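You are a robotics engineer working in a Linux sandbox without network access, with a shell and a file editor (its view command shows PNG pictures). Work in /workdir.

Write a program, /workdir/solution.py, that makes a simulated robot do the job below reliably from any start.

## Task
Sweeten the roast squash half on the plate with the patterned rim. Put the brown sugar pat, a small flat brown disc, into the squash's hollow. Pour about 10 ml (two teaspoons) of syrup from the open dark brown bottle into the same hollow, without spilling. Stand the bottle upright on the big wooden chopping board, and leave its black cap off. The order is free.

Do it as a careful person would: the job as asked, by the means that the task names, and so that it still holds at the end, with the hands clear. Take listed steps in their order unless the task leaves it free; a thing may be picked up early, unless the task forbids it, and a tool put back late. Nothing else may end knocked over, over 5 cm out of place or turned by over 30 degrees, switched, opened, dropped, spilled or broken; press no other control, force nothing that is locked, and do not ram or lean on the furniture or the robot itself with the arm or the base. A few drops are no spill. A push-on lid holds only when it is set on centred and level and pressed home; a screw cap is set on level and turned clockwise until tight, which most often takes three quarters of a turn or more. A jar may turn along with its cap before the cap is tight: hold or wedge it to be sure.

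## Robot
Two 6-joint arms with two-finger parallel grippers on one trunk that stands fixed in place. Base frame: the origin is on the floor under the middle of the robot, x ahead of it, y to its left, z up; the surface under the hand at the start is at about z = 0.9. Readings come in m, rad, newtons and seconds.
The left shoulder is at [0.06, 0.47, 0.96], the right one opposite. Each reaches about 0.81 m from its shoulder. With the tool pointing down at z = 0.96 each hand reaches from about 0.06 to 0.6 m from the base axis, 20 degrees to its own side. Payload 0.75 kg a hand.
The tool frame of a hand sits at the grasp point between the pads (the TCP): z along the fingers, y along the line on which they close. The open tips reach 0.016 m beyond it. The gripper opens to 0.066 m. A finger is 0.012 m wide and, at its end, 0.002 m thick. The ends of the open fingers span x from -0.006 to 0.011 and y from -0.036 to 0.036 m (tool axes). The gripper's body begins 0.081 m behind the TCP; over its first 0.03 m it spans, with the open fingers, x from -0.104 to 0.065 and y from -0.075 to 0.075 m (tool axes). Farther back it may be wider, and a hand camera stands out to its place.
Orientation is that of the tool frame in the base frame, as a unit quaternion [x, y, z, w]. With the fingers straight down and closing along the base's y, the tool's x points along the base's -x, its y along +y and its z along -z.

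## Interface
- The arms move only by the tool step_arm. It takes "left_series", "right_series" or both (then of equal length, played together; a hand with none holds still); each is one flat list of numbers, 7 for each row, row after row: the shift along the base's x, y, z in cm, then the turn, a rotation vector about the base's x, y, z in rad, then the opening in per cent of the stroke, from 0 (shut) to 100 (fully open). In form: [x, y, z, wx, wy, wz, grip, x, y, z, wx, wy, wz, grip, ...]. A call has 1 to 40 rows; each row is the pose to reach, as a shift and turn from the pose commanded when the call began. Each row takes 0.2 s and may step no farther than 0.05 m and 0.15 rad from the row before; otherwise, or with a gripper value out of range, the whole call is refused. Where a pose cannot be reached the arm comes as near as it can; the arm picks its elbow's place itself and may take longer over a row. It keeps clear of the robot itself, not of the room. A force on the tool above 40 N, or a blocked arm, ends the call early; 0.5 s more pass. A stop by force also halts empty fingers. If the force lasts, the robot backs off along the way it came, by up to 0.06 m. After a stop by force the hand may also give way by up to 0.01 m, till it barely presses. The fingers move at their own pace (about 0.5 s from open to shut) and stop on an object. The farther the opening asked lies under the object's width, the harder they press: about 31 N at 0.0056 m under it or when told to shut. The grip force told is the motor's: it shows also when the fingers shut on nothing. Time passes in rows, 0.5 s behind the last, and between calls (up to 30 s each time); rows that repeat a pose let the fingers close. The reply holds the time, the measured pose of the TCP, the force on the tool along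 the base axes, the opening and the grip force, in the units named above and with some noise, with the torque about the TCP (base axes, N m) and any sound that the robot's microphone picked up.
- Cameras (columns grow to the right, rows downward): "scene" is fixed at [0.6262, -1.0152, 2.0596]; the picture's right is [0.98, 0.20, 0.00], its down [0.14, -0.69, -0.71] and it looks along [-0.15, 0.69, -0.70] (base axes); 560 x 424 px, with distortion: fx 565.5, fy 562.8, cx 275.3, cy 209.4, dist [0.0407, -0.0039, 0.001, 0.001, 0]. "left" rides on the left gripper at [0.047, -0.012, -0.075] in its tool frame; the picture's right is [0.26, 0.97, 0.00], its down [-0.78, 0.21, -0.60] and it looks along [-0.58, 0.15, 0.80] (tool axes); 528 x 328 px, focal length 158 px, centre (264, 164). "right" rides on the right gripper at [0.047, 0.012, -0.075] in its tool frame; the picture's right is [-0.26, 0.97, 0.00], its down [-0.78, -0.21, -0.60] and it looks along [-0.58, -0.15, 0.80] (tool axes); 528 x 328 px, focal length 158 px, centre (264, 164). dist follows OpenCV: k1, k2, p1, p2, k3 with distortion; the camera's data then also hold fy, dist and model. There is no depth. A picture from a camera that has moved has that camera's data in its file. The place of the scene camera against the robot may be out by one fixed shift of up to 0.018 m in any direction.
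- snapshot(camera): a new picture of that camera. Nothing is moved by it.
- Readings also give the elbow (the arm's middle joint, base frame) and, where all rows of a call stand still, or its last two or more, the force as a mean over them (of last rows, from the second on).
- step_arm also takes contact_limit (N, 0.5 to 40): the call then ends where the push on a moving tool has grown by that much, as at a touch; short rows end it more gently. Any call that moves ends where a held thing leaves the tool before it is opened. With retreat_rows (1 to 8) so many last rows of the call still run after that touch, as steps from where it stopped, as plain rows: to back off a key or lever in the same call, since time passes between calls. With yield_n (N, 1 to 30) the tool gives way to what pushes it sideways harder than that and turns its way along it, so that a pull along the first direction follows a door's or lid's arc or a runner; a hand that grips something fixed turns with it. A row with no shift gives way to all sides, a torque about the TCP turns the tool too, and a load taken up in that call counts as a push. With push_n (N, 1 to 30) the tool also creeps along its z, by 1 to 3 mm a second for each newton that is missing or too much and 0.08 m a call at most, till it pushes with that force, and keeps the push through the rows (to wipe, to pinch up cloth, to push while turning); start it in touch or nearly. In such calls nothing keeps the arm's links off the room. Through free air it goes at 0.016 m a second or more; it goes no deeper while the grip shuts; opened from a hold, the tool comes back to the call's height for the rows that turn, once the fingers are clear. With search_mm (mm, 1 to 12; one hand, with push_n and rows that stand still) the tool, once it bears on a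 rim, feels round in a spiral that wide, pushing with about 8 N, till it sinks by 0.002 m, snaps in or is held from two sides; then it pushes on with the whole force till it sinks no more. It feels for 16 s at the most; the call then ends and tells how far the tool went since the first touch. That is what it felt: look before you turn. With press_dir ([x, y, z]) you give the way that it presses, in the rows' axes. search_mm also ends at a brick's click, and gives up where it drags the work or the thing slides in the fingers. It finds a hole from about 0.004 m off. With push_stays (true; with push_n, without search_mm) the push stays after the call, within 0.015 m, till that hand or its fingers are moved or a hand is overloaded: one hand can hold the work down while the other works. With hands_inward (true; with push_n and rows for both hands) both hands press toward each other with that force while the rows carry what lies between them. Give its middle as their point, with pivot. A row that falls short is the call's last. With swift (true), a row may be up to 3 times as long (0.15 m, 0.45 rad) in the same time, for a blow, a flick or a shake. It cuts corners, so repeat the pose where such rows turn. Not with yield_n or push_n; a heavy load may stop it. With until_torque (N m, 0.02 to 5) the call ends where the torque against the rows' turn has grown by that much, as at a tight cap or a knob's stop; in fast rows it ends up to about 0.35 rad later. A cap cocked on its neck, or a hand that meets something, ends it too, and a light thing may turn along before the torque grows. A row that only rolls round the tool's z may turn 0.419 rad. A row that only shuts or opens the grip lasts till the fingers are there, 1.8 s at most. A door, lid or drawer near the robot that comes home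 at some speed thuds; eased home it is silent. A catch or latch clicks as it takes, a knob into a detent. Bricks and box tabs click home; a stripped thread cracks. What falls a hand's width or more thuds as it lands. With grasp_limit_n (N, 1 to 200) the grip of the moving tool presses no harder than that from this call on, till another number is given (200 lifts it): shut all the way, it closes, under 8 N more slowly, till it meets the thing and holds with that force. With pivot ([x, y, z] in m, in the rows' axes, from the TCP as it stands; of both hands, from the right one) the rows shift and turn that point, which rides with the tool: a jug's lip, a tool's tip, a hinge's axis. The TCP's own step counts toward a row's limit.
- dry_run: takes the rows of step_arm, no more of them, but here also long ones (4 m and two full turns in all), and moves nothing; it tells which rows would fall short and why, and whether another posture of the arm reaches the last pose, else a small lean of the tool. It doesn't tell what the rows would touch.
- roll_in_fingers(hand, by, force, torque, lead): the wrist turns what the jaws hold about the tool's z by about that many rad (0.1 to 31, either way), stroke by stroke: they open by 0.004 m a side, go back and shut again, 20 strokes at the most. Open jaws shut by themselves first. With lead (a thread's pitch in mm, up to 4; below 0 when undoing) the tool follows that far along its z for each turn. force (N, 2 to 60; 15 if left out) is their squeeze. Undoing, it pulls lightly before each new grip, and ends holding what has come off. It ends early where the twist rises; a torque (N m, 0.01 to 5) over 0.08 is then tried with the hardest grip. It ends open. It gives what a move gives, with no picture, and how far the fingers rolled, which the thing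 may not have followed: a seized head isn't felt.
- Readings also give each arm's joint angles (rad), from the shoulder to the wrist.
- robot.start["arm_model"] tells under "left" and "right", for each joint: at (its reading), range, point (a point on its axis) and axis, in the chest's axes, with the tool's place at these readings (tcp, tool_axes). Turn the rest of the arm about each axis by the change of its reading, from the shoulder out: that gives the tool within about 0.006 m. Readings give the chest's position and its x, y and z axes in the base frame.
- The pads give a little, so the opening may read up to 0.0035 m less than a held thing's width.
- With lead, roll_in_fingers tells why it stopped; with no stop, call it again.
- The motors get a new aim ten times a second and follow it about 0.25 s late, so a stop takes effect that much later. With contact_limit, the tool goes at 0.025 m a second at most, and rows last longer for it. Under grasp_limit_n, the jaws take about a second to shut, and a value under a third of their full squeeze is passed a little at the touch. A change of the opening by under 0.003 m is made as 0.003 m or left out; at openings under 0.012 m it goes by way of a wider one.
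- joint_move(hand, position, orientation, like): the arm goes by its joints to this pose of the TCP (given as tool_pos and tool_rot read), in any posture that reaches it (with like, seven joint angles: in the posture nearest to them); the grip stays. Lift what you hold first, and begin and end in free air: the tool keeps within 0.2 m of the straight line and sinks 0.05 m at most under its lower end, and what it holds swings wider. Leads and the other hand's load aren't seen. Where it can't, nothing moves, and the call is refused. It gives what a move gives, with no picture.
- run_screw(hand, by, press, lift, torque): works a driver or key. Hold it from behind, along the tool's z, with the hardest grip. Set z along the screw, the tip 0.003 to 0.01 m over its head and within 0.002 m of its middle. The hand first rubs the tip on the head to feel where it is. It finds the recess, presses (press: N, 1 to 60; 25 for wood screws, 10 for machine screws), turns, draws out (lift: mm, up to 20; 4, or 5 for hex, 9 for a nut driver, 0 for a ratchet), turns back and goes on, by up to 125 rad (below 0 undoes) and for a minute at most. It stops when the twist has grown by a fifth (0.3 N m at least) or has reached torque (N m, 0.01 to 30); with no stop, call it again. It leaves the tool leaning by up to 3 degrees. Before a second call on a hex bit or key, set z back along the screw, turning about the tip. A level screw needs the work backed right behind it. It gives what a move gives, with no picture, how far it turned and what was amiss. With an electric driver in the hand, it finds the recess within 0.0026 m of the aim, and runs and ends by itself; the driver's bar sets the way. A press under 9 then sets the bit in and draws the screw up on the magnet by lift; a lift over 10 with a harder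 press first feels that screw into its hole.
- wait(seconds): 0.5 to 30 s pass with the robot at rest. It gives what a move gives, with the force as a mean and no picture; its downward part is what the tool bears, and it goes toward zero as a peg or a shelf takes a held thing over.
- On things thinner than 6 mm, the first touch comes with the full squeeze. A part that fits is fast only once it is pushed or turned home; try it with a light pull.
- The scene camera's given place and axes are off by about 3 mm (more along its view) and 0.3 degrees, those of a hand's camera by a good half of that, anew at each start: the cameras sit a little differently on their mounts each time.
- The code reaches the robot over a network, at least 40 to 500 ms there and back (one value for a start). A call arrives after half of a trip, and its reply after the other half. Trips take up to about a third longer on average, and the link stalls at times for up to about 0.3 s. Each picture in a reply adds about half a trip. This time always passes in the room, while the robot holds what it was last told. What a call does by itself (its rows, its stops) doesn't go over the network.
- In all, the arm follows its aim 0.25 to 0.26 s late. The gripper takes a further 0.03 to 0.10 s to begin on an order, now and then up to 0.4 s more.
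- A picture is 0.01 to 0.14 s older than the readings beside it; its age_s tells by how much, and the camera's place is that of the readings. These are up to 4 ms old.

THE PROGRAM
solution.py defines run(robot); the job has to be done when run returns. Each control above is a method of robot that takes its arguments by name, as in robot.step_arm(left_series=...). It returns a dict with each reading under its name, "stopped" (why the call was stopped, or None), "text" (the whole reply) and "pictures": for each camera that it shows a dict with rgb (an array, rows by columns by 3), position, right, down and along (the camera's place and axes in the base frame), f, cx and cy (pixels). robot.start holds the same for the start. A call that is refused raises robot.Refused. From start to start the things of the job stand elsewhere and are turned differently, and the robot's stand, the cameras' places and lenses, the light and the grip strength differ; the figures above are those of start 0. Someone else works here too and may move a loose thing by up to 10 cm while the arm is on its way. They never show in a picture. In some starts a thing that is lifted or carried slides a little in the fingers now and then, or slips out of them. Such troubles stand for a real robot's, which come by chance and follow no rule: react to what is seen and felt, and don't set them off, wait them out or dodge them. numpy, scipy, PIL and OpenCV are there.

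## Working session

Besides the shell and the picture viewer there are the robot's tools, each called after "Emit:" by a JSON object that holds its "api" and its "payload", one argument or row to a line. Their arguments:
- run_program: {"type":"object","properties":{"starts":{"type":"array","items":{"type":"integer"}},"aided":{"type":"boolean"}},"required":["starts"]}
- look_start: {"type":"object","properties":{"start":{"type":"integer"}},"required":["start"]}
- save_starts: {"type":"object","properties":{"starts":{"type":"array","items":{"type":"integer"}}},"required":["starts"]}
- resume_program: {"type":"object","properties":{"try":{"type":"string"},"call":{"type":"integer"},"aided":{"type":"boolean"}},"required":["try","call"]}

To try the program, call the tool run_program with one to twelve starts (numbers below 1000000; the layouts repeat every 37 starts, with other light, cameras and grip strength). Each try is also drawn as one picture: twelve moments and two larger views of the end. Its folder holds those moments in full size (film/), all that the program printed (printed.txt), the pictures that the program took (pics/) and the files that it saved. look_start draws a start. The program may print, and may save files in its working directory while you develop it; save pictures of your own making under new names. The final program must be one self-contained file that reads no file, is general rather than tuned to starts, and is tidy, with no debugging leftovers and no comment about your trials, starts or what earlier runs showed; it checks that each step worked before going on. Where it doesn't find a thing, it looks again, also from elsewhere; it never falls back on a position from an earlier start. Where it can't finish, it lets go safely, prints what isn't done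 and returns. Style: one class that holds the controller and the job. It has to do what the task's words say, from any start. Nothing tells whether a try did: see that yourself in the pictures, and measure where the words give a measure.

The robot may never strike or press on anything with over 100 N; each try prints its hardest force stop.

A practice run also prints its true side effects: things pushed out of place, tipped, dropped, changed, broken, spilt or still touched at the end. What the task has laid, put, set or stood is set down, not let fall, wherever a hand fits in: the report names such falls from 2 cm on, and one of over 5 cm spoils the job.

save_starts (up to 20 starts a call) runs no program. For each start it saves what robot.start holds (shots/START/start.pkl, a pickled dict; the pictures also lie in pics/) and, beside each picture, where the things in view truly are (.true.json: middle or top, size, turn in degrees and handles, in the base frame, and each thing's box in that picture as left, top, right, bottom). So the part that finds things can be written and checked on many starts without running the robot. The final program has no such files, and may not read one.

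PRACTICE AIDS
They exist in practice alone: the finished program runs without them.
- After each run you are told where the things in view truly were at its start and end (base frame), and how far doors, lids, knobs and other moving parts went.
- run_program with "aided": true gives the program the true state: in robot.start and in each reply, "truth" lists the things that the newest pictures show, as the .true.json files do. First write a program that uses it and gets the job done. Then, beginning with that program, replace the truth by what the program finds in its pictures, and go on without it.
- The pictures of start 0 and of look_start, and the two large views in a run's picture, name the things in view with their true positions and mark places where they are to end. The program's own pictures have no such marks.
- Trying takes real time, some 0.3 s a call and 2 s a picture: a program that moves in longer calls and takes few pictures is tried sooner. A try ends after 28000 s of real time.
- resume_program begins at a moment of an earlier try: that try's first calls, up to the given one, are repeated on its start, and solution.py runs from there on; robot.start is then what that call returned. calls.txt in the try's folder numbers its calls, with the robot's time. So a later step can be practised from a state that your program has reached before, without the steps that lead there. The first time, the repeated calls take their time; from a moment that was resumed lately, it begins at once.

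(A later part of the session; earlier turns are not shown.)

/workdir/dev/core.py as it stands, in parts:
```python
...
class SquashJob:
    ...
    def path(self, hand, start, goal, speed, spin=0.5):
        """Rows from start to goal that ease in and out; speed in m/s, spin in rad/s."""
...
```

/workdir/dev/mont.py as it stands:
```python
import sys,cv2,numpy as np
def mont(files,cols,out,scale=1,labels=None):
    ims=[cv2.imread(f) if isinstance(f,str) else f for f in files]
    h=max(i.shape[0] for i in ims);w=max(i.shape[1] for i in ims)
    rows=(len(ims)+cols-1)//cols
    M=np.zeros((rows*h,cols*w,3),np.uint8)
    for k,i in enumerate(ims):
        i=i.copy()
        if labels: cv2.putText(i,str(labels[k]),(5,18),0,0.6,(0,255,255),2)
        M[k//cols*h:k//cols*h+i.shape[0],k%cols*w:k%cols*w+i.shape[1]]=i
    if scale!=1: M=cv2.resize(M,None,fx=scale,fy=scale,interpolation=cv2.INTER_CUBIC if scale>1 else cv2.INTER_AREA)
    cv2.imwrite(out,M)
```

Emit:
{"api": "run_program", "payload": {
  "starts": [20,21,22,23,24,25,26,27,28,29],
  "aided": false
}}

```text
start 20: the program ran to its end; ended at 199 s after 149 calls; force stops 0; side effects: none; picture: runs/062_start20/film.png
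truly, at the start (base frame, m): brown sugar pat middle [0.276, -0.338, 0.905], turned 75.0 degrees; squash top [0.41, -0.05, 0.919], turned -90.0 degrees; maple syrup bottle middle [0.387, 0.174, 0.975], turned -157.0 degrees; roast squash half middle [0.406, -0.057, 0.927], turned -90.0 degrees; butcher block board middle [0.793, 0.488, 0.919], turned -178.0 degrees; patterned plate middle [0.41, -0.05, 0.913], turned -90.0 degrees; syrup bottle cap middle [0.45, 0.3, 0.909], turned -90.0 degrees; cinnamon stick middle [0.538, 0.289, 0.942], turned 176.0 degrees; cinnamon stick middle [0.54, 0.308, 0.942], turned -179.0 degrees; cinnamon stick middle [0.543, 0.327, 0.942], turned -174.0 degrees; nutmeg dish middle [0.538, 0.4, 0.949], turned -178.0 degrees; mug middle [0.66, -0.11, 0.947], turned 110.0 degrees
truly, at the end (base frame, m): squash top [0.408, -0.052, 0.919], turned -89.0 degrees; maple syrup bottle middle [0.681, 0.508, 1.013], turned -112.0 degrees; roast squash half middle [0.404, -0.06, 0.927], turned -89.0 degrees; butcher block board middle [0.793, 0.488, 0.919], turned -178.0 degrees; tasting spoon middle [0.537, 0.525, 0.945], turned -85.0 degrees; nutmeg dish middle [0.538, 0.4, 0.949], turned -178.0 degrees; syrup bottle cap middle [0.45, 0.3, 0.909], turned -90.0 degrees; cinnamon stick middle [0.543, 0.327, 0.942], turned -174.0 degrees; steel vanilla cup middle [0.537, 0.64, 0.953], turned -178.0 degrees; cinnamon stick middle [0.54, 0.308, 0.942], turned -179.0 degrees; cinnamon stick middle [0.538, 0.289, 0.942], turned 176.0 degrees; top baking cabinet drawer middle [0.477, -0.42, 0.779], slid to 0.0 (shut 0.0, open 0.475); patterned plate middle [0.41, -0.05, 0.913], turned -90.0 degrees
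truly, parts that move: top baking cabinet drawer slides from 0 (shut) to 475 (open) mm: 0 at the start, 0 to 0 on the way, 0 at the end; second baking cabinet drawer slides from 0 (shut) to 475 (open) mm: 0 at the start, 0 to 0 on the way, 0 at the end; dial turns from 0 (shut) to 355 (open) degrees: 0 at the start, 0 to 0 on the way, 0 at the end; pepper mill plunger slides from 0 (shut) to 16 (open) mm: -0 at the start, -0 to -0 on the way, -0 at the end; mill crank turns from 0 (shut) to 360 (open) degrees: 0 at the start, 0 to 0 on the way, 0 at the end; mill hatch turns from 0 (shut) to 40 (open) degrees: 0 at the start, 0 to 0 on the way, 0 at the end

start 21: the program ran to its end; ended at 245 s after 182 calls; force stops 0; side effects: none; picture: runs/062_start21/film.png
truly, at the start (base frame, m): brown sugar pat middle [0.434, -0.433, 0.905], turned 70.0 degrees; squash top [0.41, -0.15, 0.919], turned -90.0 degrees; maple syrup bottle middle [0.376, 0.174, 0.975], turned 88.0 degrees; roast squash half middle [0.406, -0.157, 0.927], turned -90.0 degrees; butcher block board middle [0.774, 0.383, 0.919], turned -90.0 degrees; patterned plate middle [0.41, -0.15, 0.913], turned -90.0 degrees; syrup bottle cap middle [0.45, 0.2, 0.909], turned -90.0 degrees; steel vanilla cup middle [0.615, 0.132, 0.953], turned -90.0 degrees; mug middle [0.66, -0.21, 0.947], turned 110.0 degrees; cinnamon stick middle [0.603, 0.287, 0.942], turned -148.0 degrees
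truly, at the end (base frame, m): squash top [0.41, -0.15, 0.919], turned -90.0 degrees; maple syrup bottle middle [0.711, 0.4, 1.013], turned 124.0 degrees; roast squash half middle [0.406, -0.157, 0.927], turned -90.0 degrees; butcher block board middle [0.774, 0.383, 0.919], turned -90.0 degrees; spice grater middle [0.577, 0.475, 0.947], turned -93.0 degrees; patterned plate middle [0.41, -0.15, 0.913], turned -90.0 degrees; cinnamon stick middle [0.603, 0.287, 0.942], turned -148.0 degrees; syrup bottle cap middle [0.45, 0.2, 0.909], turned -90.0 degrees; top baking cabinet drawer middle [0.477, -0.52, 0.779], slid to 0.0 (shut 0.0, open 0.475)
truly, parts that move: top baking cabinet drawer slides from 0 (shut) to 475 (open) mm: 0 at the start, 0 to 0 on the way, 0 at the end; toaster oven door turns from 0 (shut) to 88 (open) degrees: -0 at the start, -0 to -0 on the way, -0 at the end; third baking cabinet drawer slides from 0 (shut) to 475 (open) mm: 0 at the start, 0 to 0 on the way, 0 at the end; dial turns from 0 (shut) to 355 (open) degrees: 0 at the start, 0 to 0 on the way, 0 at the end; kitchen scale tare button slides from 0 (shut) to 2 (open) mm: -0 at the start, -0 to -0 on the way, -0 at the end; mill crank turns from 0 (shut) to 360 (open) degrees: 0 at the start, 0 to 0 on the way, 0 at the end; pepper mill plunger slides from 0 (shut) to 16 (open) mm: -0 at the start, -0 to -0 on the way, -0 at the end

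start 22: the program ran to its end; ended at 215 s after 163 calls; force stops 0; side effects: none; picture: runs/062_start22/film.png
truly, at the start (base frame, m): brown sugar pat middle [0.436, -0.364, 0.905], turned -9.0 degrees; squash top [0.41, -0.05, 0.919], turned -90.0 degrees; maple syrup bottle middle [0.371, 0.241, 0.975], turned 147.0 degrees; roast squash half middle [0.406, -0.057, 0.927], turned -90.0 degrees; butcher block board middle [0.774, 0.483, 0.919], turned -90.0 degrees; patterned plate middle [0.41, -0.05, 0.913], turned -90.0 degrees; syrup bottle cap middle [0.45, 0.3, 0.909], turned -90.0 degrees; steel vanilla cup middle [0.615, 0.232, 0.953], turned -90.0 degrees; cinnamon stick middle [0.603, 0.387, 0.942], turned -148.0 degrees; mug middle [0.66, -0.11, 0.947], turned 110.0 degrees
truly, at the end (base frame, m): squash top [0.41, -0.05, 0.919], turned -90.0 degrees; maple syrup bottle middle [0.714, 0.483, 1.013], turned -177.0 degrees; roast squash half middle [0.406, -0.057, 0.927], turned -90.0 degrees; butcher block board middle [0.774, 0.483, 0.919], turned -90.0 degrees; syrup bottle cap middle [0.45, 0.3, 0.909], turned -90.0 degrees; spice grater middle [0.576, 0.575, 0.947], turned -93.0 degrees; cinnamon stick middle [0.603, 0.387, 0.942], turned -148.0 degrees; steel vanilla cup middle [0.615, 0.232, 0.953], turned -90.0 degrees; patterned plate middle [0.41, -0.05, 0.913], turned -90.0 degrees
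truly, parts that move: top baking cabinet drawer slides from 0 (shut) to 475 (open) mm: 0 at the start, 0 to 0 on the way, 0 at the end; toaster oven door turns from 0 (shut) to 88 (open) degrees: -0 at the start, -0 to -0 on the way, -0 at the end; dial turns from 0 (shut) to 355 (open) degrees: 0 at the start, 0 to 0 on the way, 0 at the end; mill crank turns from 0 (shut) to 360 (open) degrees: 0 at the start, 0 to 0 on the way, 0 at the end; pepper mill plunger slides from 0 (shut) to 16 (open) mm: -0 at the start, -0 to -0 on the way, -0 at the end

start 23: the program ran to its end; ended at 210 s after 157 calls; force stops 0; side effects: none; picture: runs/062_start23/film.png
truly, at the start (base frame, m): brown sugar pat middle [0.277, -0.345, 0.905], turned 93.0 degrees; squash top [0.41, -0.05, 0.919], turned -90.0 degrees; maple syrup bottle middle [0.38, 0.224, 0.975], turned -155.0 degrees; roast squash half middle [0.406, -0.057, 0.927], turned -90.0 degrees; butcher block board middle [0.786, 0.504, 0.919], turned 87.0 degrees; patterned plate middle [0.41, -0.05, 0.913], turned -90.0 degrees; syrup bottle cap middle [0.45, 0.3, 0.909], turned -90.0 degrees; sign card middle [0.604, 0.369, 0.938], turned 87.0 degrees; mug middle [0.66, -0.11, 0.947], turned 110.0 degrees
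truly, at the end (base frame, m): squash top [0.406, -0.051, 0.919], turned -89.0 degrees; maple syrup bottle middle [0.739, 0.401, 1.013], turned -118.0 degrees; roast squash half middle [0.402, -0.059, 0.927], turned -89.0 degrees; butcher block board middle [0.786, 0.504, 0.919], turned 87.0 degrees; pepper mill plunger middle [0.59, 0.526, 1.13], slid to -0.0 (shut 0.0, open 0.016); pepper mill barrel middle [0.59, 0.526, 1.064], turned 87.0 degrees; mill crank middle [0.633, 0.493, 1.061], turned to 0.0 degrees (shut 0.0, open 360.0); steel pepper mill middle [0.59, 0.526, 0.982], turned 87.0 degrees; syrup bottle cap middle [0.45, 0.3, 0.909], turned -90.0 degrees; mill hatch middle [0.654, 0.5, 1.016], turned to 0.0 degrees (shut 0.0, open 40.0); chrome crank mill middle [0.65, 0.524, 0.995], turned 9.0 degrees; sign card middle [0.604, 0.369, 0.938], turned 87.0 degrees; top baking cabinet drawer middle [0.477, -0.42, 0.779], slid to 0.0 (shut 0.0, open 0.475); patterned plate middle [0.41, -0.05, 0.913], turned -90.0 degrees
truly, parts that move: pepper mill plunger slides from 0 (shut) to 16 (open) mm: -0 at the start, -0 to -0 on the way, -0 at the end; mill crank turns from 0 (shut) to 360 (open) degrees: 0 at the start, 0 to 0 on the way, 0 at the end; mill hatch turns from 0 (shut) to 40 (open) degrees: 0 at the start, 0 to 0 on the way, 0 at the end; top baking cabinet drawer slides from 0 (shut) to 475 (open) mm: 0 at the start, 0 to 0 on the way, 0 at the end

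start 24: the program ran to its end; ended at 206 s after 167 calls; force stops 0; side effects: none; picture: runs/062_start24/film.png
truly, at the start (base frame, m): brown sugar pat middle [0.506, -0.373, 0.905], turned 122.0 degrees; squash top [0.41, -0.1, 0.919], turned -90.0 degrees; maple syrup bottle middle [0.372, 0.245, 0.975], turned 121.0 degrees; roast squash half middle [0.406, -0.107, 0.927], turned -90.0 degrees; butcher block board middle [0.809, 0.376, 0.919], turned 3.0 degrees; patterned plate middle [0.41, -0.1, 0.913], turned -90.0 degrees; syrup bottle cap middle [0.45, 0.25, 0.909], turned -90.0 degrees; mug middle [0.66, -0.16, 0.947], turned 110.0 degrees
truly, at the end (base frame, m): squash top [0.41, -0.1, 0.919], turned -90.0 degrees; maple syrup bottle middle [0.618, 0.353, 1.013], turned 144.0 degrees; roast squash half middle [0.406, -0.107, 0.927], turned -90.0 degrees; butcher block board middle [0.809, 0.376, 0.919], turned 3.0 degrees; syrup bottle cap middle [0.45, 0.25, 0.909], turned -90.0 degrees; patterned plate middle [0.41, -0.1, 0.913], turned -90.0 degrees; sign card middle [0.658, 0.545, 0.938], turned 2.0 degrees
truly, parts that move: top baking cabinet drawer slides from 0 (shut) to 475 (open) mm: 0 at the start, 0 to 0 on the way, 0 at the end; toaster oven door turns from 0 (shut) to 88 (open) degrees: -0 at the start, -0 to -0 on the way, -0 at the end; second baking cabinet drawer slides from 0 (shut) to 475 (open) mm: 0 at the start, 0 to 0 on the way, 0 at the end; kettle switch turns from 0 (shut) to 14 (open) degrees: 0 at the start, 0 to 0 on the way, 0 at the end; third baking cabinet drawer slides from 0 (shut) to 475 (open) mm: 0 at the start, 0 to 0 on the way, 0 at the end; dial turns from 0 (shut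) to 355 (open) degrees: 0 at the start, 0 to 0 on the way, 0 at the end; kitchen scale tare button slides from 0 (shut) to 2 (open) mm: -0 at the start, -0 to -0 on the way, -0 at the end; mill crank turns from 0 (shut) to 360 (open) degrees: 0 at the start, 0 to 0 on the way, 0 at the end

start 25: the program ran to its end; ended at 222 s after 161 calls; force stops 0; side effects: none; picture: runs/062_start25/film.png
truly, at the start (base frame, m): brown sugar pat middle [0.478, -0.264, 0.905], turned 139.0 degrees; squash top [0.41, -0.05, 0.919], turned -90.0 degrees; maple syrup bottle middle [0.372, 0.261, 0.975], turned -71.0 degrees; roast squash half middle [0.406, -0.057, 0.927], turned -90.0 degrees; butcher block board middle [0.774, 0.483, 0.919], turned -90.0 degrees; patterned plate middle [0.41, -0.05, 0.913], turned -90.0 degrees; syrup bottle cap middle [0.45, 0.3, 0.909], turned -90.0 degrees; top baking cabinet drawer middle [0.477, -0.42, 0.779], slid to 0.0 (shut 0.0, open 0.475); steel vanilla cup middle [0.615, 0.232, 0.953], turned -90.0 degrees
truly, at the end (base frame, m): squash top [0.41, -0.05, 0.919], turned -90.0 degrees; maple syrup bottle middle [0.711, 0.497, 1.013], turned -35.0 degrees; roast squash half middle [0.406, -0.057, 0.927], turned -90.0 degrees; butcher block board middle [0.774, 0.483, 0.919], turned -90.0 degrees; syrup bottle cap middle [0.45, 0.3, 0.909], turned -90.0 degrees; spice grater middle [0.576, 0.575, 0.947], turned -93.0 degrees; cinnamon stick middle [0.603, 0.387, 0.942], turned -148.0 degrees; patterned plate middle [0.41, -0.05, 0.913], turned -90.0 degrees; steel vanilla cup middle [0.615, 0.232, 0.953], turned -90.0 degrees
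truly, parts that move: top baking cabinet drawer slides from 0 (shut) to 475 (open) mm: 0 at the start, 0 to 0 on the way, 0 at the end; toaster oven door turns from 0 (shut) to 88 (open) degrees: -0 at the start, -0 to -0 on the way, -0 at the end; second baking cabinet drawer slides from 0 (shut) to 475 (open) mm: 0 at the start, 0 to 0 on the way, 0 at the end; dial turns from 0 (shut) to 355 (open) degrees: 0 at the start, 0 to 0 on the way, 0 at the end; kitchen scale tare button slides from 0 (shut) to 2 (open) mm: -0 at the start, -0 to -0 on the way, -0 at the end; mill crank turns from 0 (shut) to 360 (open) degrees: 0 at the start, 0 to 0 on the way, 0 at the end; pepper mill plunger slides from 0 (shut) to 16 (open) mm: -0 at the start, -0 to -0 on the way, -0 at the end

start 26: the program ran to its end; ended at 236 s after 168 calls; force stops 0; side effects: none; picture: runs/062_start26/film.png
truly, at the start (base frame, m): brown sugar pat middle [0.331, -0.236, 0.905], turned 82.0 degrees; squash top [0.41, -0.05, 0.919], turned -90.0 degrees; maple syrup bottle middle [0.358, 0.178, 0.975], turned 86.0 degrees; roast squash half middle [0.406, -0.057, 0.927], turned -90.0 degrees; butcher block board middle [0.787, 0.485, 0.919], turned -90.0 degrees; syrup bottle cap middle [0.45, 0.3, 0.909], turned -90.0 degrees; patterned plate middle [0.41, -0.05, 0.913], turned -90.0 degrees; steel vanilla cup middle [0.627, 0.235, 0.953], turned -90.0 degrees; cinnamon stick middle [0.615, 0.389, 0.942], turned -148.0 degrees; top baking cabinet drawer middle [0.477, -0.42, 0.779], slid to 0.0 (shut 0.0, open 0.475)
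truly, at the end (base frame, m): squash top [0.41, -0.051, 0.919], turned -92.0 degrees; maple syrup bottle middle [0.733, 0.481, 1.013], turned 131.0 degrees; roast squash half middle [0.406, -0.058, 0.927], turned -92.0 degrees; butcher block board middle [0.787, 0.485, 0.919], turned -90.0 degrees; syrup bottle cap middle [0.45, 0.3, 0.909], turned -90.0 degrees; spice grater middle [0.59, 0.578, 0.947], turned -93.0 degrees; cinnamon stick middle [0.615, 0.389, 0.942], turned -148.0 degrees; patterned plate middle [0.41, -0.05, 0.913], turned -90.0 degrees; steel vanilla cup middle [0.627, 0.235, 0.953], turned -90.0 degrees
truly, parts that move: top baking cabinet drawer slides from 0 (shut) to 475 (open) mm: 0 at the start, 0 to 0 on the way, 0 at the end; dial turns from 0 (shut) to 355 (open) degrees: 0 at the start, 0 to 0 on the way, 0 at the end; kitchen scale tare button slides from 0 (shut) to 2 (open) mm: -0 at the start, -0 to -0 on the way, -0 at the end; mill crank turns from 0 (shut) to 360 (open) degrees: 0 at the start, 0 to 0 on the way, 0 at the end; pepper mill plunger slides from 0 (shut) to 16 (open) mm: -0 at the start, -0 to -0 on the way, -0 at the end

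start 27: the program ran to its end; ended at 219 s after 164 calls; force stops 0; side effects: none; picture: runs/062_start27/film.png
truly, at the start (base frame, m): brown sugar pat middle [0.436, -0.328, 0.905], turned 176.0 degrees; squash top [0.41, -0.15, 0.919], turned -90.0 degrees; maple syrup bottle middle [0.346, 0.163, 0.975], turned 130.0 degrees; roast squash half middle [0.406, -0.157, 0.927], turned -90.0 degrees; butcher block board middle [0.774, 0.383, 0.919], turned -90.0 degrees; patterned plate middle [0.41, -0.15, 0.913], turned -90.0 degrees; syrup bottle cap middle [0.45, 0.2, 0.909], turned -90.0 degrees; steel vanilla cup middle [0.615, 0.132, 0.953], turned -90.0 degrees; mug middle [0.66, -0.21, 0.947], turned 110.0 degrees; cinnamon stick middle [0.603, 0.287, 0.942], turned -148.0 degrees
truly, at the end (base frame, m): squash top [0.408, -0.147, 0.919], turned -88.0 degrees; maple syrup bottle middle [0.722, 0.44, 1.013], turned 174.0 degrees; roast squash half middle [0.405, -0.155, 0.927], turned -88.0 degrees; butcher block board middle [0.774, 0.383, 0.919], turned -90.0 degrees; spice grater middle [0.576, 0.475, 0.947], turned -93.0 degrees; patterned plate middle [0.408, -0.147, 0.913], turned -89.0 degrees; cinnamon stick middle [0.603, 0.287, 0.942], turned -148.0 degrees; syrup bottle cap middle [0.45, 0.2, 0.909], turned -90.0 degrees; tongs middle [0.686, -0.32, 0.915], turned 0.0 degrees
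truly, parts that move: top baking cabinet drawer slides from 0 (shut) to 475 (open) mm: 0 at the start, 0 to 0 on the way, 0 at the end; second baking cabinet drawer slides from 0 (shut) to 475 (open) mm: 0 at the start, 0 to 0 on the way, 0 at the end; toaster oven door turns from 0 (shut) to 88 (open) degrees: -0 at the start, -0 to -0 on the way, -0 at the end; dial turns from 0 (shut) to 355 (open) degrees: 0 at the start, 0 to 0 on the way, 0 at the end; kitchen scale tare button slides from 0 (shut) to 2 (open) mm: -0 at the start, -0 to -0 on the way, -0 at the end; mill crank turns from 0 (shut) to 360 (open) degrees: 0 at the start, 0 to 0 on the way, 0 at the end; pepper mill plunger slides from 0 (shut) to 16 (open) mm: -0 at the start, -0 to -0 on the way, -0 at the end; mill hatch turns from 0 (shut) to 40 (open) degrees: 0 at the start, 0 to 0 on the way, 0 at the end

start 28: the program ran to its end; ended at 253 s after 159 calls; force stops 0; side effects: none; picture: runs/062_start28/film.png
truly, at the start (base frame, m): brown sugar pat middle [0.376, -0.362, 0.905], turned -85.0 degrees; squash top [0.41, -0.1, 0.919], turned -90.0 degrees; maple syrup bottle middle [0.366, 0.099, 0.975], turned -1.0 degrees; roast squash half middle [0.406, -0.107, 0.927], turned -90.0 degrees; butcher block board middle [0.774, 0.433, 0.919], turned -90.0 degrees; patterned plate middle [0.41, -0.1, 0.913], turned -90.0 degrees; syrup bottle cap middle [0.45, 0.25, 0.909], turned -90.0 degrees; steel vanilla cup middle [0.615, 0.182, 0.953], turned -90.0 degrees
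truly, at the end (base frame, m): squash top [0.41, -0.1, 0.919], turned -90.0 degrees; maple syrup bottle middle [0.713, 0.469, 1.013], turned 50.0 degrees; roast squash half middle [0.406, -0.107, 0.927], turned -90.0 degrees; butcher block board middle [0.774, 0.433, 0.919], turned -90.0 degrees; spice grater middle [0.576, 0.525, 0.947], turned -93.0 degrees; syrup bottle cap middle [0.45, 0.25, 0.909], turned -90.0 degrees; cinnamon stick middle [0.603, 0.337, 0.942], turned -148.0 degrees; patterned plate middle [0.41, -0.1, 0.913], turned -90.0 degrees
truly, parts that move: top baking cabinet drawer slides from 0 (shut) to 475 (open) mm: 0 at the start, 0 to 0 on the way, 0 at the end; second baking cabinet drawer slides from 0 (shut) to 475 (open) mm: 0 at the start, 0 to 0 on the way, 0 at the end; third baking cabinet drawer slides from 0 (shut) to 475 (open) mm: 0 at the start, 0 to 0 on the way, 0 at the end; dial turns from 0 (shut) to 355 (open) degrees: 0 at the start, 0 to 0 on the way, 0 at the end; mill crank turns from 0 (shut) to 360 (open) degrees: 0 at the start, 0 to 0 on the way, 0 at the end; pepper mill plunger slides from 0 (shut) to 16 (open) mm: -0 at the start, -0 to -0 on the way, -0 at the end

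start 29: the program ran to its end; ended at 200 s after 161 calls; force stops 0; side effects: none; picture: runs/062_start29/film.png
truly, at the start (base frame, m): brown sugar pat middle [0.329, -0.236, 0.905], turned -145.0 degrees; squash top [0.41, 0.0, 0.919], turned -90.0 degrees; maple syrup bottle middle [0.387, 0.308, 0.975], turned -177.0 degrees; roast squash half middle [0.406, -0.007, 0.927], turned -90.0 degrees; butcher block board middle [0.774, 0.533, 0.919], turned -90.0 degrees; patterned plate middle [0.41, 0.0, 0.913], turned -90.0 degrees; syrup bottle cap middle [0.45, 0.35, 0.909], turned -90.0 degrees; steel vanilla cup middle [0.615, 0.282, 0.953], turned -90.0 degrees; top baking cabinet drawer middle [0.477, -0.37, 0.779], slid to 0.0 (shut 0.0, open 0.475); cinnamon stick middle [0.603, 0.437, 0.942], turned -148.0 degrees
truly, at the end (base frame, m): squash top [0.41, 0.0, 0.919], turned -90.0 degrees; maple syrup bottle middle [0.716, 0.527, 1.013], turned -145.0 degrees; roast squash half middle [0.406, -0.008, 0.927], turned -90.0 degrees; butcher block board middle [0.774, 0.533, 0.919], turned -90.0 degrees; syrup bottle cap middle [0.45, 0.35, 0.909], turned -90.0 degrees; cinnamon stick middle [0.603, 0.437, 0.942], turned -148.0 degrees; spice grater middle [0.576, 0.625, 0.947], turned -93.0 degrees; steel vanilla cup middle [0.615, 0.282, 0.953], turned -90.0 degrees
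truly, parts that move: top baking cabinet drawer slides from 0 (shut) to 475 (open) mm: 0 at the start, 0 to 0 on the way, 0 at the end; dial turns from 0 (shut) to 355 (open) degrees: 0 at the start, 0 to 0 on the way, 0 at the end; mill crank turns from 0 (shut) to 360 (open) degrees: 0 at the start, 0 to 0 on the way, 0 at the end; pepper mill plunger slides from 0 (shut) to 16 (open) mm: -0 at the start, -0 to -0 on the way, -0 at the end
```

```bash
cd /workdir && python3 dev/ev.py 062
```

```text
062_start20 '' True dry 4.0 ml: 0.5 1.9 4.0 6.3 8.7 8.7
062_start21 '' True dry 3.7 ml: 2.2 3.9 5.7 7.9 9.8 9.6
062_start22 '' True dry 3.4 ml: 1.3 3.2 5.5 7.6 9.5 9.5
062_start23 '' True dry 4.1 ml: 0.5 2.1 4.0 6.3 8.9 8.9
062_start24 '' True dry 3.6 ml: 0.7 2.4 4.0 6.3 8.9 8.9
062_start25 '' True dry 4.1 ml: 0.6 2.4 4.4 6.6 9.0 9.1
062_start26 '' True dry 3.6 ml: 2.2 4.2 6.4 8.3 9.5 9.8
062_start27 '' True dry 3.9 ml: 0.6 2.8 4.7 6.9 9.6 9.7
062_start28 '' True dry 3.9 ml: 1.2 2.8 5.3 7.2 9.6 9.6
062_start29 '' True dry 3.5 ml: 0.9 3.1 4.8 7.2 9.4 9.4
```

View /workdir/dev/m0.png

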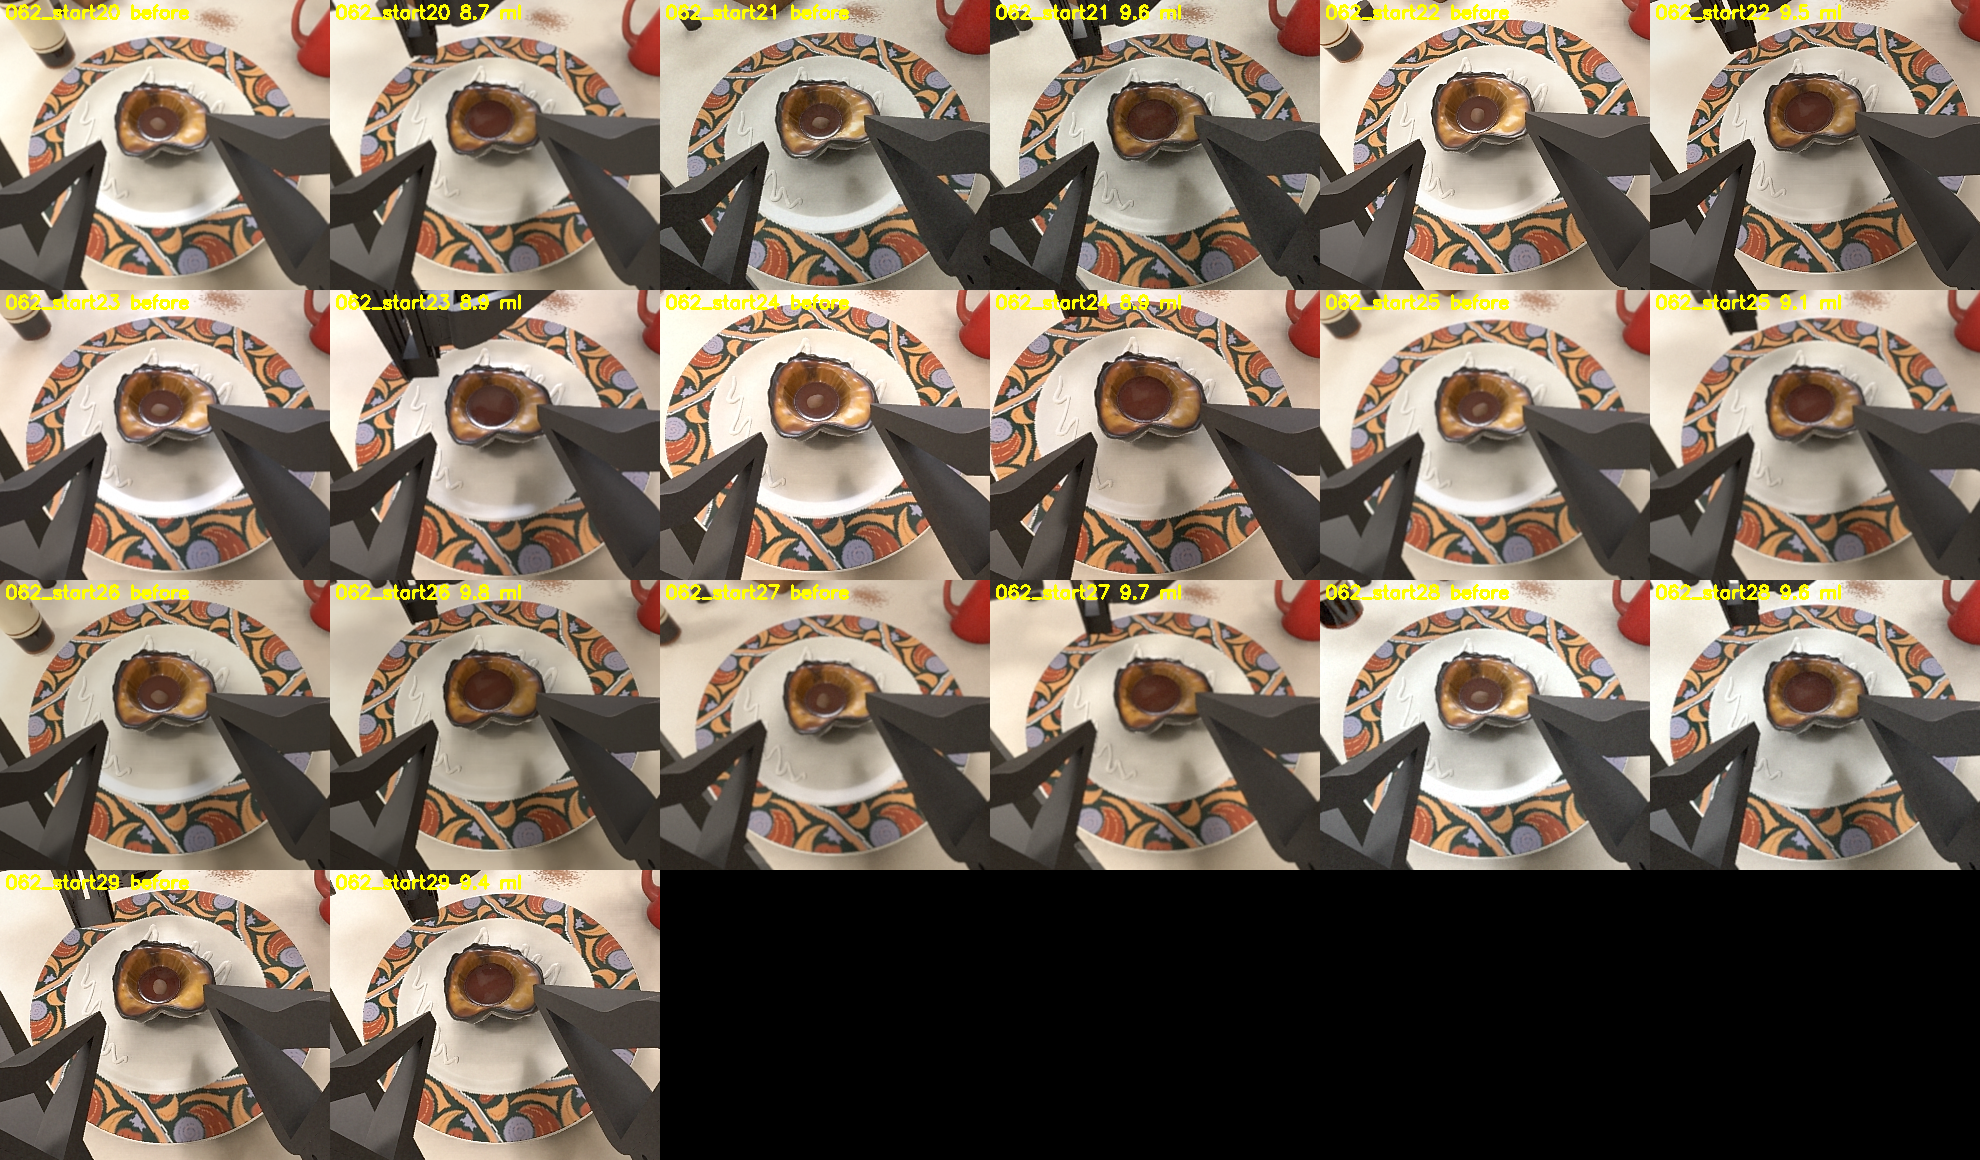

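```bash
cd /workdir && cat > dev/ends.py <<'EOF'
from off import *
import glob
ims=[];lab=[]
for r in sys.argv[1:]:
  for d in sorted(glob.glob(f'runs/{r}_start*'),key=lambda d:int(d.split('start')[1])):
    e=cv2.imread(sorted(glob.glob(d+'/film/*.png'))[-1]); ims.append(e); lab.append(d[5:])
    P=sorted(glob.glob(d+'/pics/*.png'),key=lambda p:int(os.path.basename(p).split('_')[0]))
    print(d[5:],e.shape,''.join(p.split('_')[-1][0] for p in P[3:]))
mont(ims,4,'dev/m0.png',labels=lab,scale=480/ims[0].shape[1])
EOF
python3 dev/ends.py 062 061
```

```text
062_start20 (400, 640, 3) ssrrrrrrrrlsllllllrllrlrlrlrlrlrlrlrlrlrlrlrlrlrlrlrlrslll
062_start21 (400, 640, 3) ssrrrrrrrrrrrrlsllllllrllrlrlrlrlrlrlrlrlrlrlrlrlrlrlrlrlrlrlrlrslll
062_start22 (400, 640, 3) ssrrrrrrrrrrrlsllllllrllrlrlrlrlrlrlrlrlrlrlrlrlrlrlrlrlrlrlrslll
062_start23 (400, 640, 3) ssrrrrrrrrrrlslllllllrllrlrlrlrlrlrlrlrlrlrlrlrlrlrlrlrlrslll
062_start24 (400, 640, 3) ssrrrrrrrrrrlsllllllrllrlrlrlrlrlrlrlrlrlrlrlrlrlrlrlrlrslll
062_start25 (400, 640, 3) ssrrrrrrrrlsllllllrllrlrlrlrlrlrlrlrlrlrlrlrlrlrlrlrlrlrslll
062_start26 (400, 640, 3) ssrrrrrrrrrrlsllllllrllrlrlrlrlrlrlrlrlrlrlrlrlrlrlrlrlrlrlrlrslll
062_start27 (400, 640, 3) ssrrrrrrrrrrrlsllllllrllrlrlrlrlrlrlrlrlrlrlrlrlrlrlrlrlrslll
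062_start28 (400, 640, 3) ssrrrrrrrrlslllllllrllrlrlrlrlrlrlrlrlrlrlrlrlrlrlrlrlrlrlrslll
062_start29 (400, 640, 3) ssrrrrrrrrrlsllllllrllrlrlrlrlrlrlrlrlrlrlrlrlrlrlrlrlrlrlrslll
061_start125 (400, 640, 3) ssrrrrrrrrrlsllllllrllrlrlrlrlrlrlrlrlrlrlrlrlrlrlrlrlrlrlrslll
061_start126 (400, 640, 3) ssrrrrrrrrrrlslllllllrllrlrlrlrlrlrlrlrlrlrlrlrlrlrlrlrlrlrlrslll
061_start127 (400, 640, 3) ssrrrrrrrrrlsllllllrllrlrlrlrlrlrlrlrlrlrlrlrlrlrlrlrlrlrslll
061_start128 (400, 640, 3) ssrrrrrrrrlsllllllrllrlrlrlrlrlrlrlrlrlrlrlrlrlrlrlrlrlrlrslll
```

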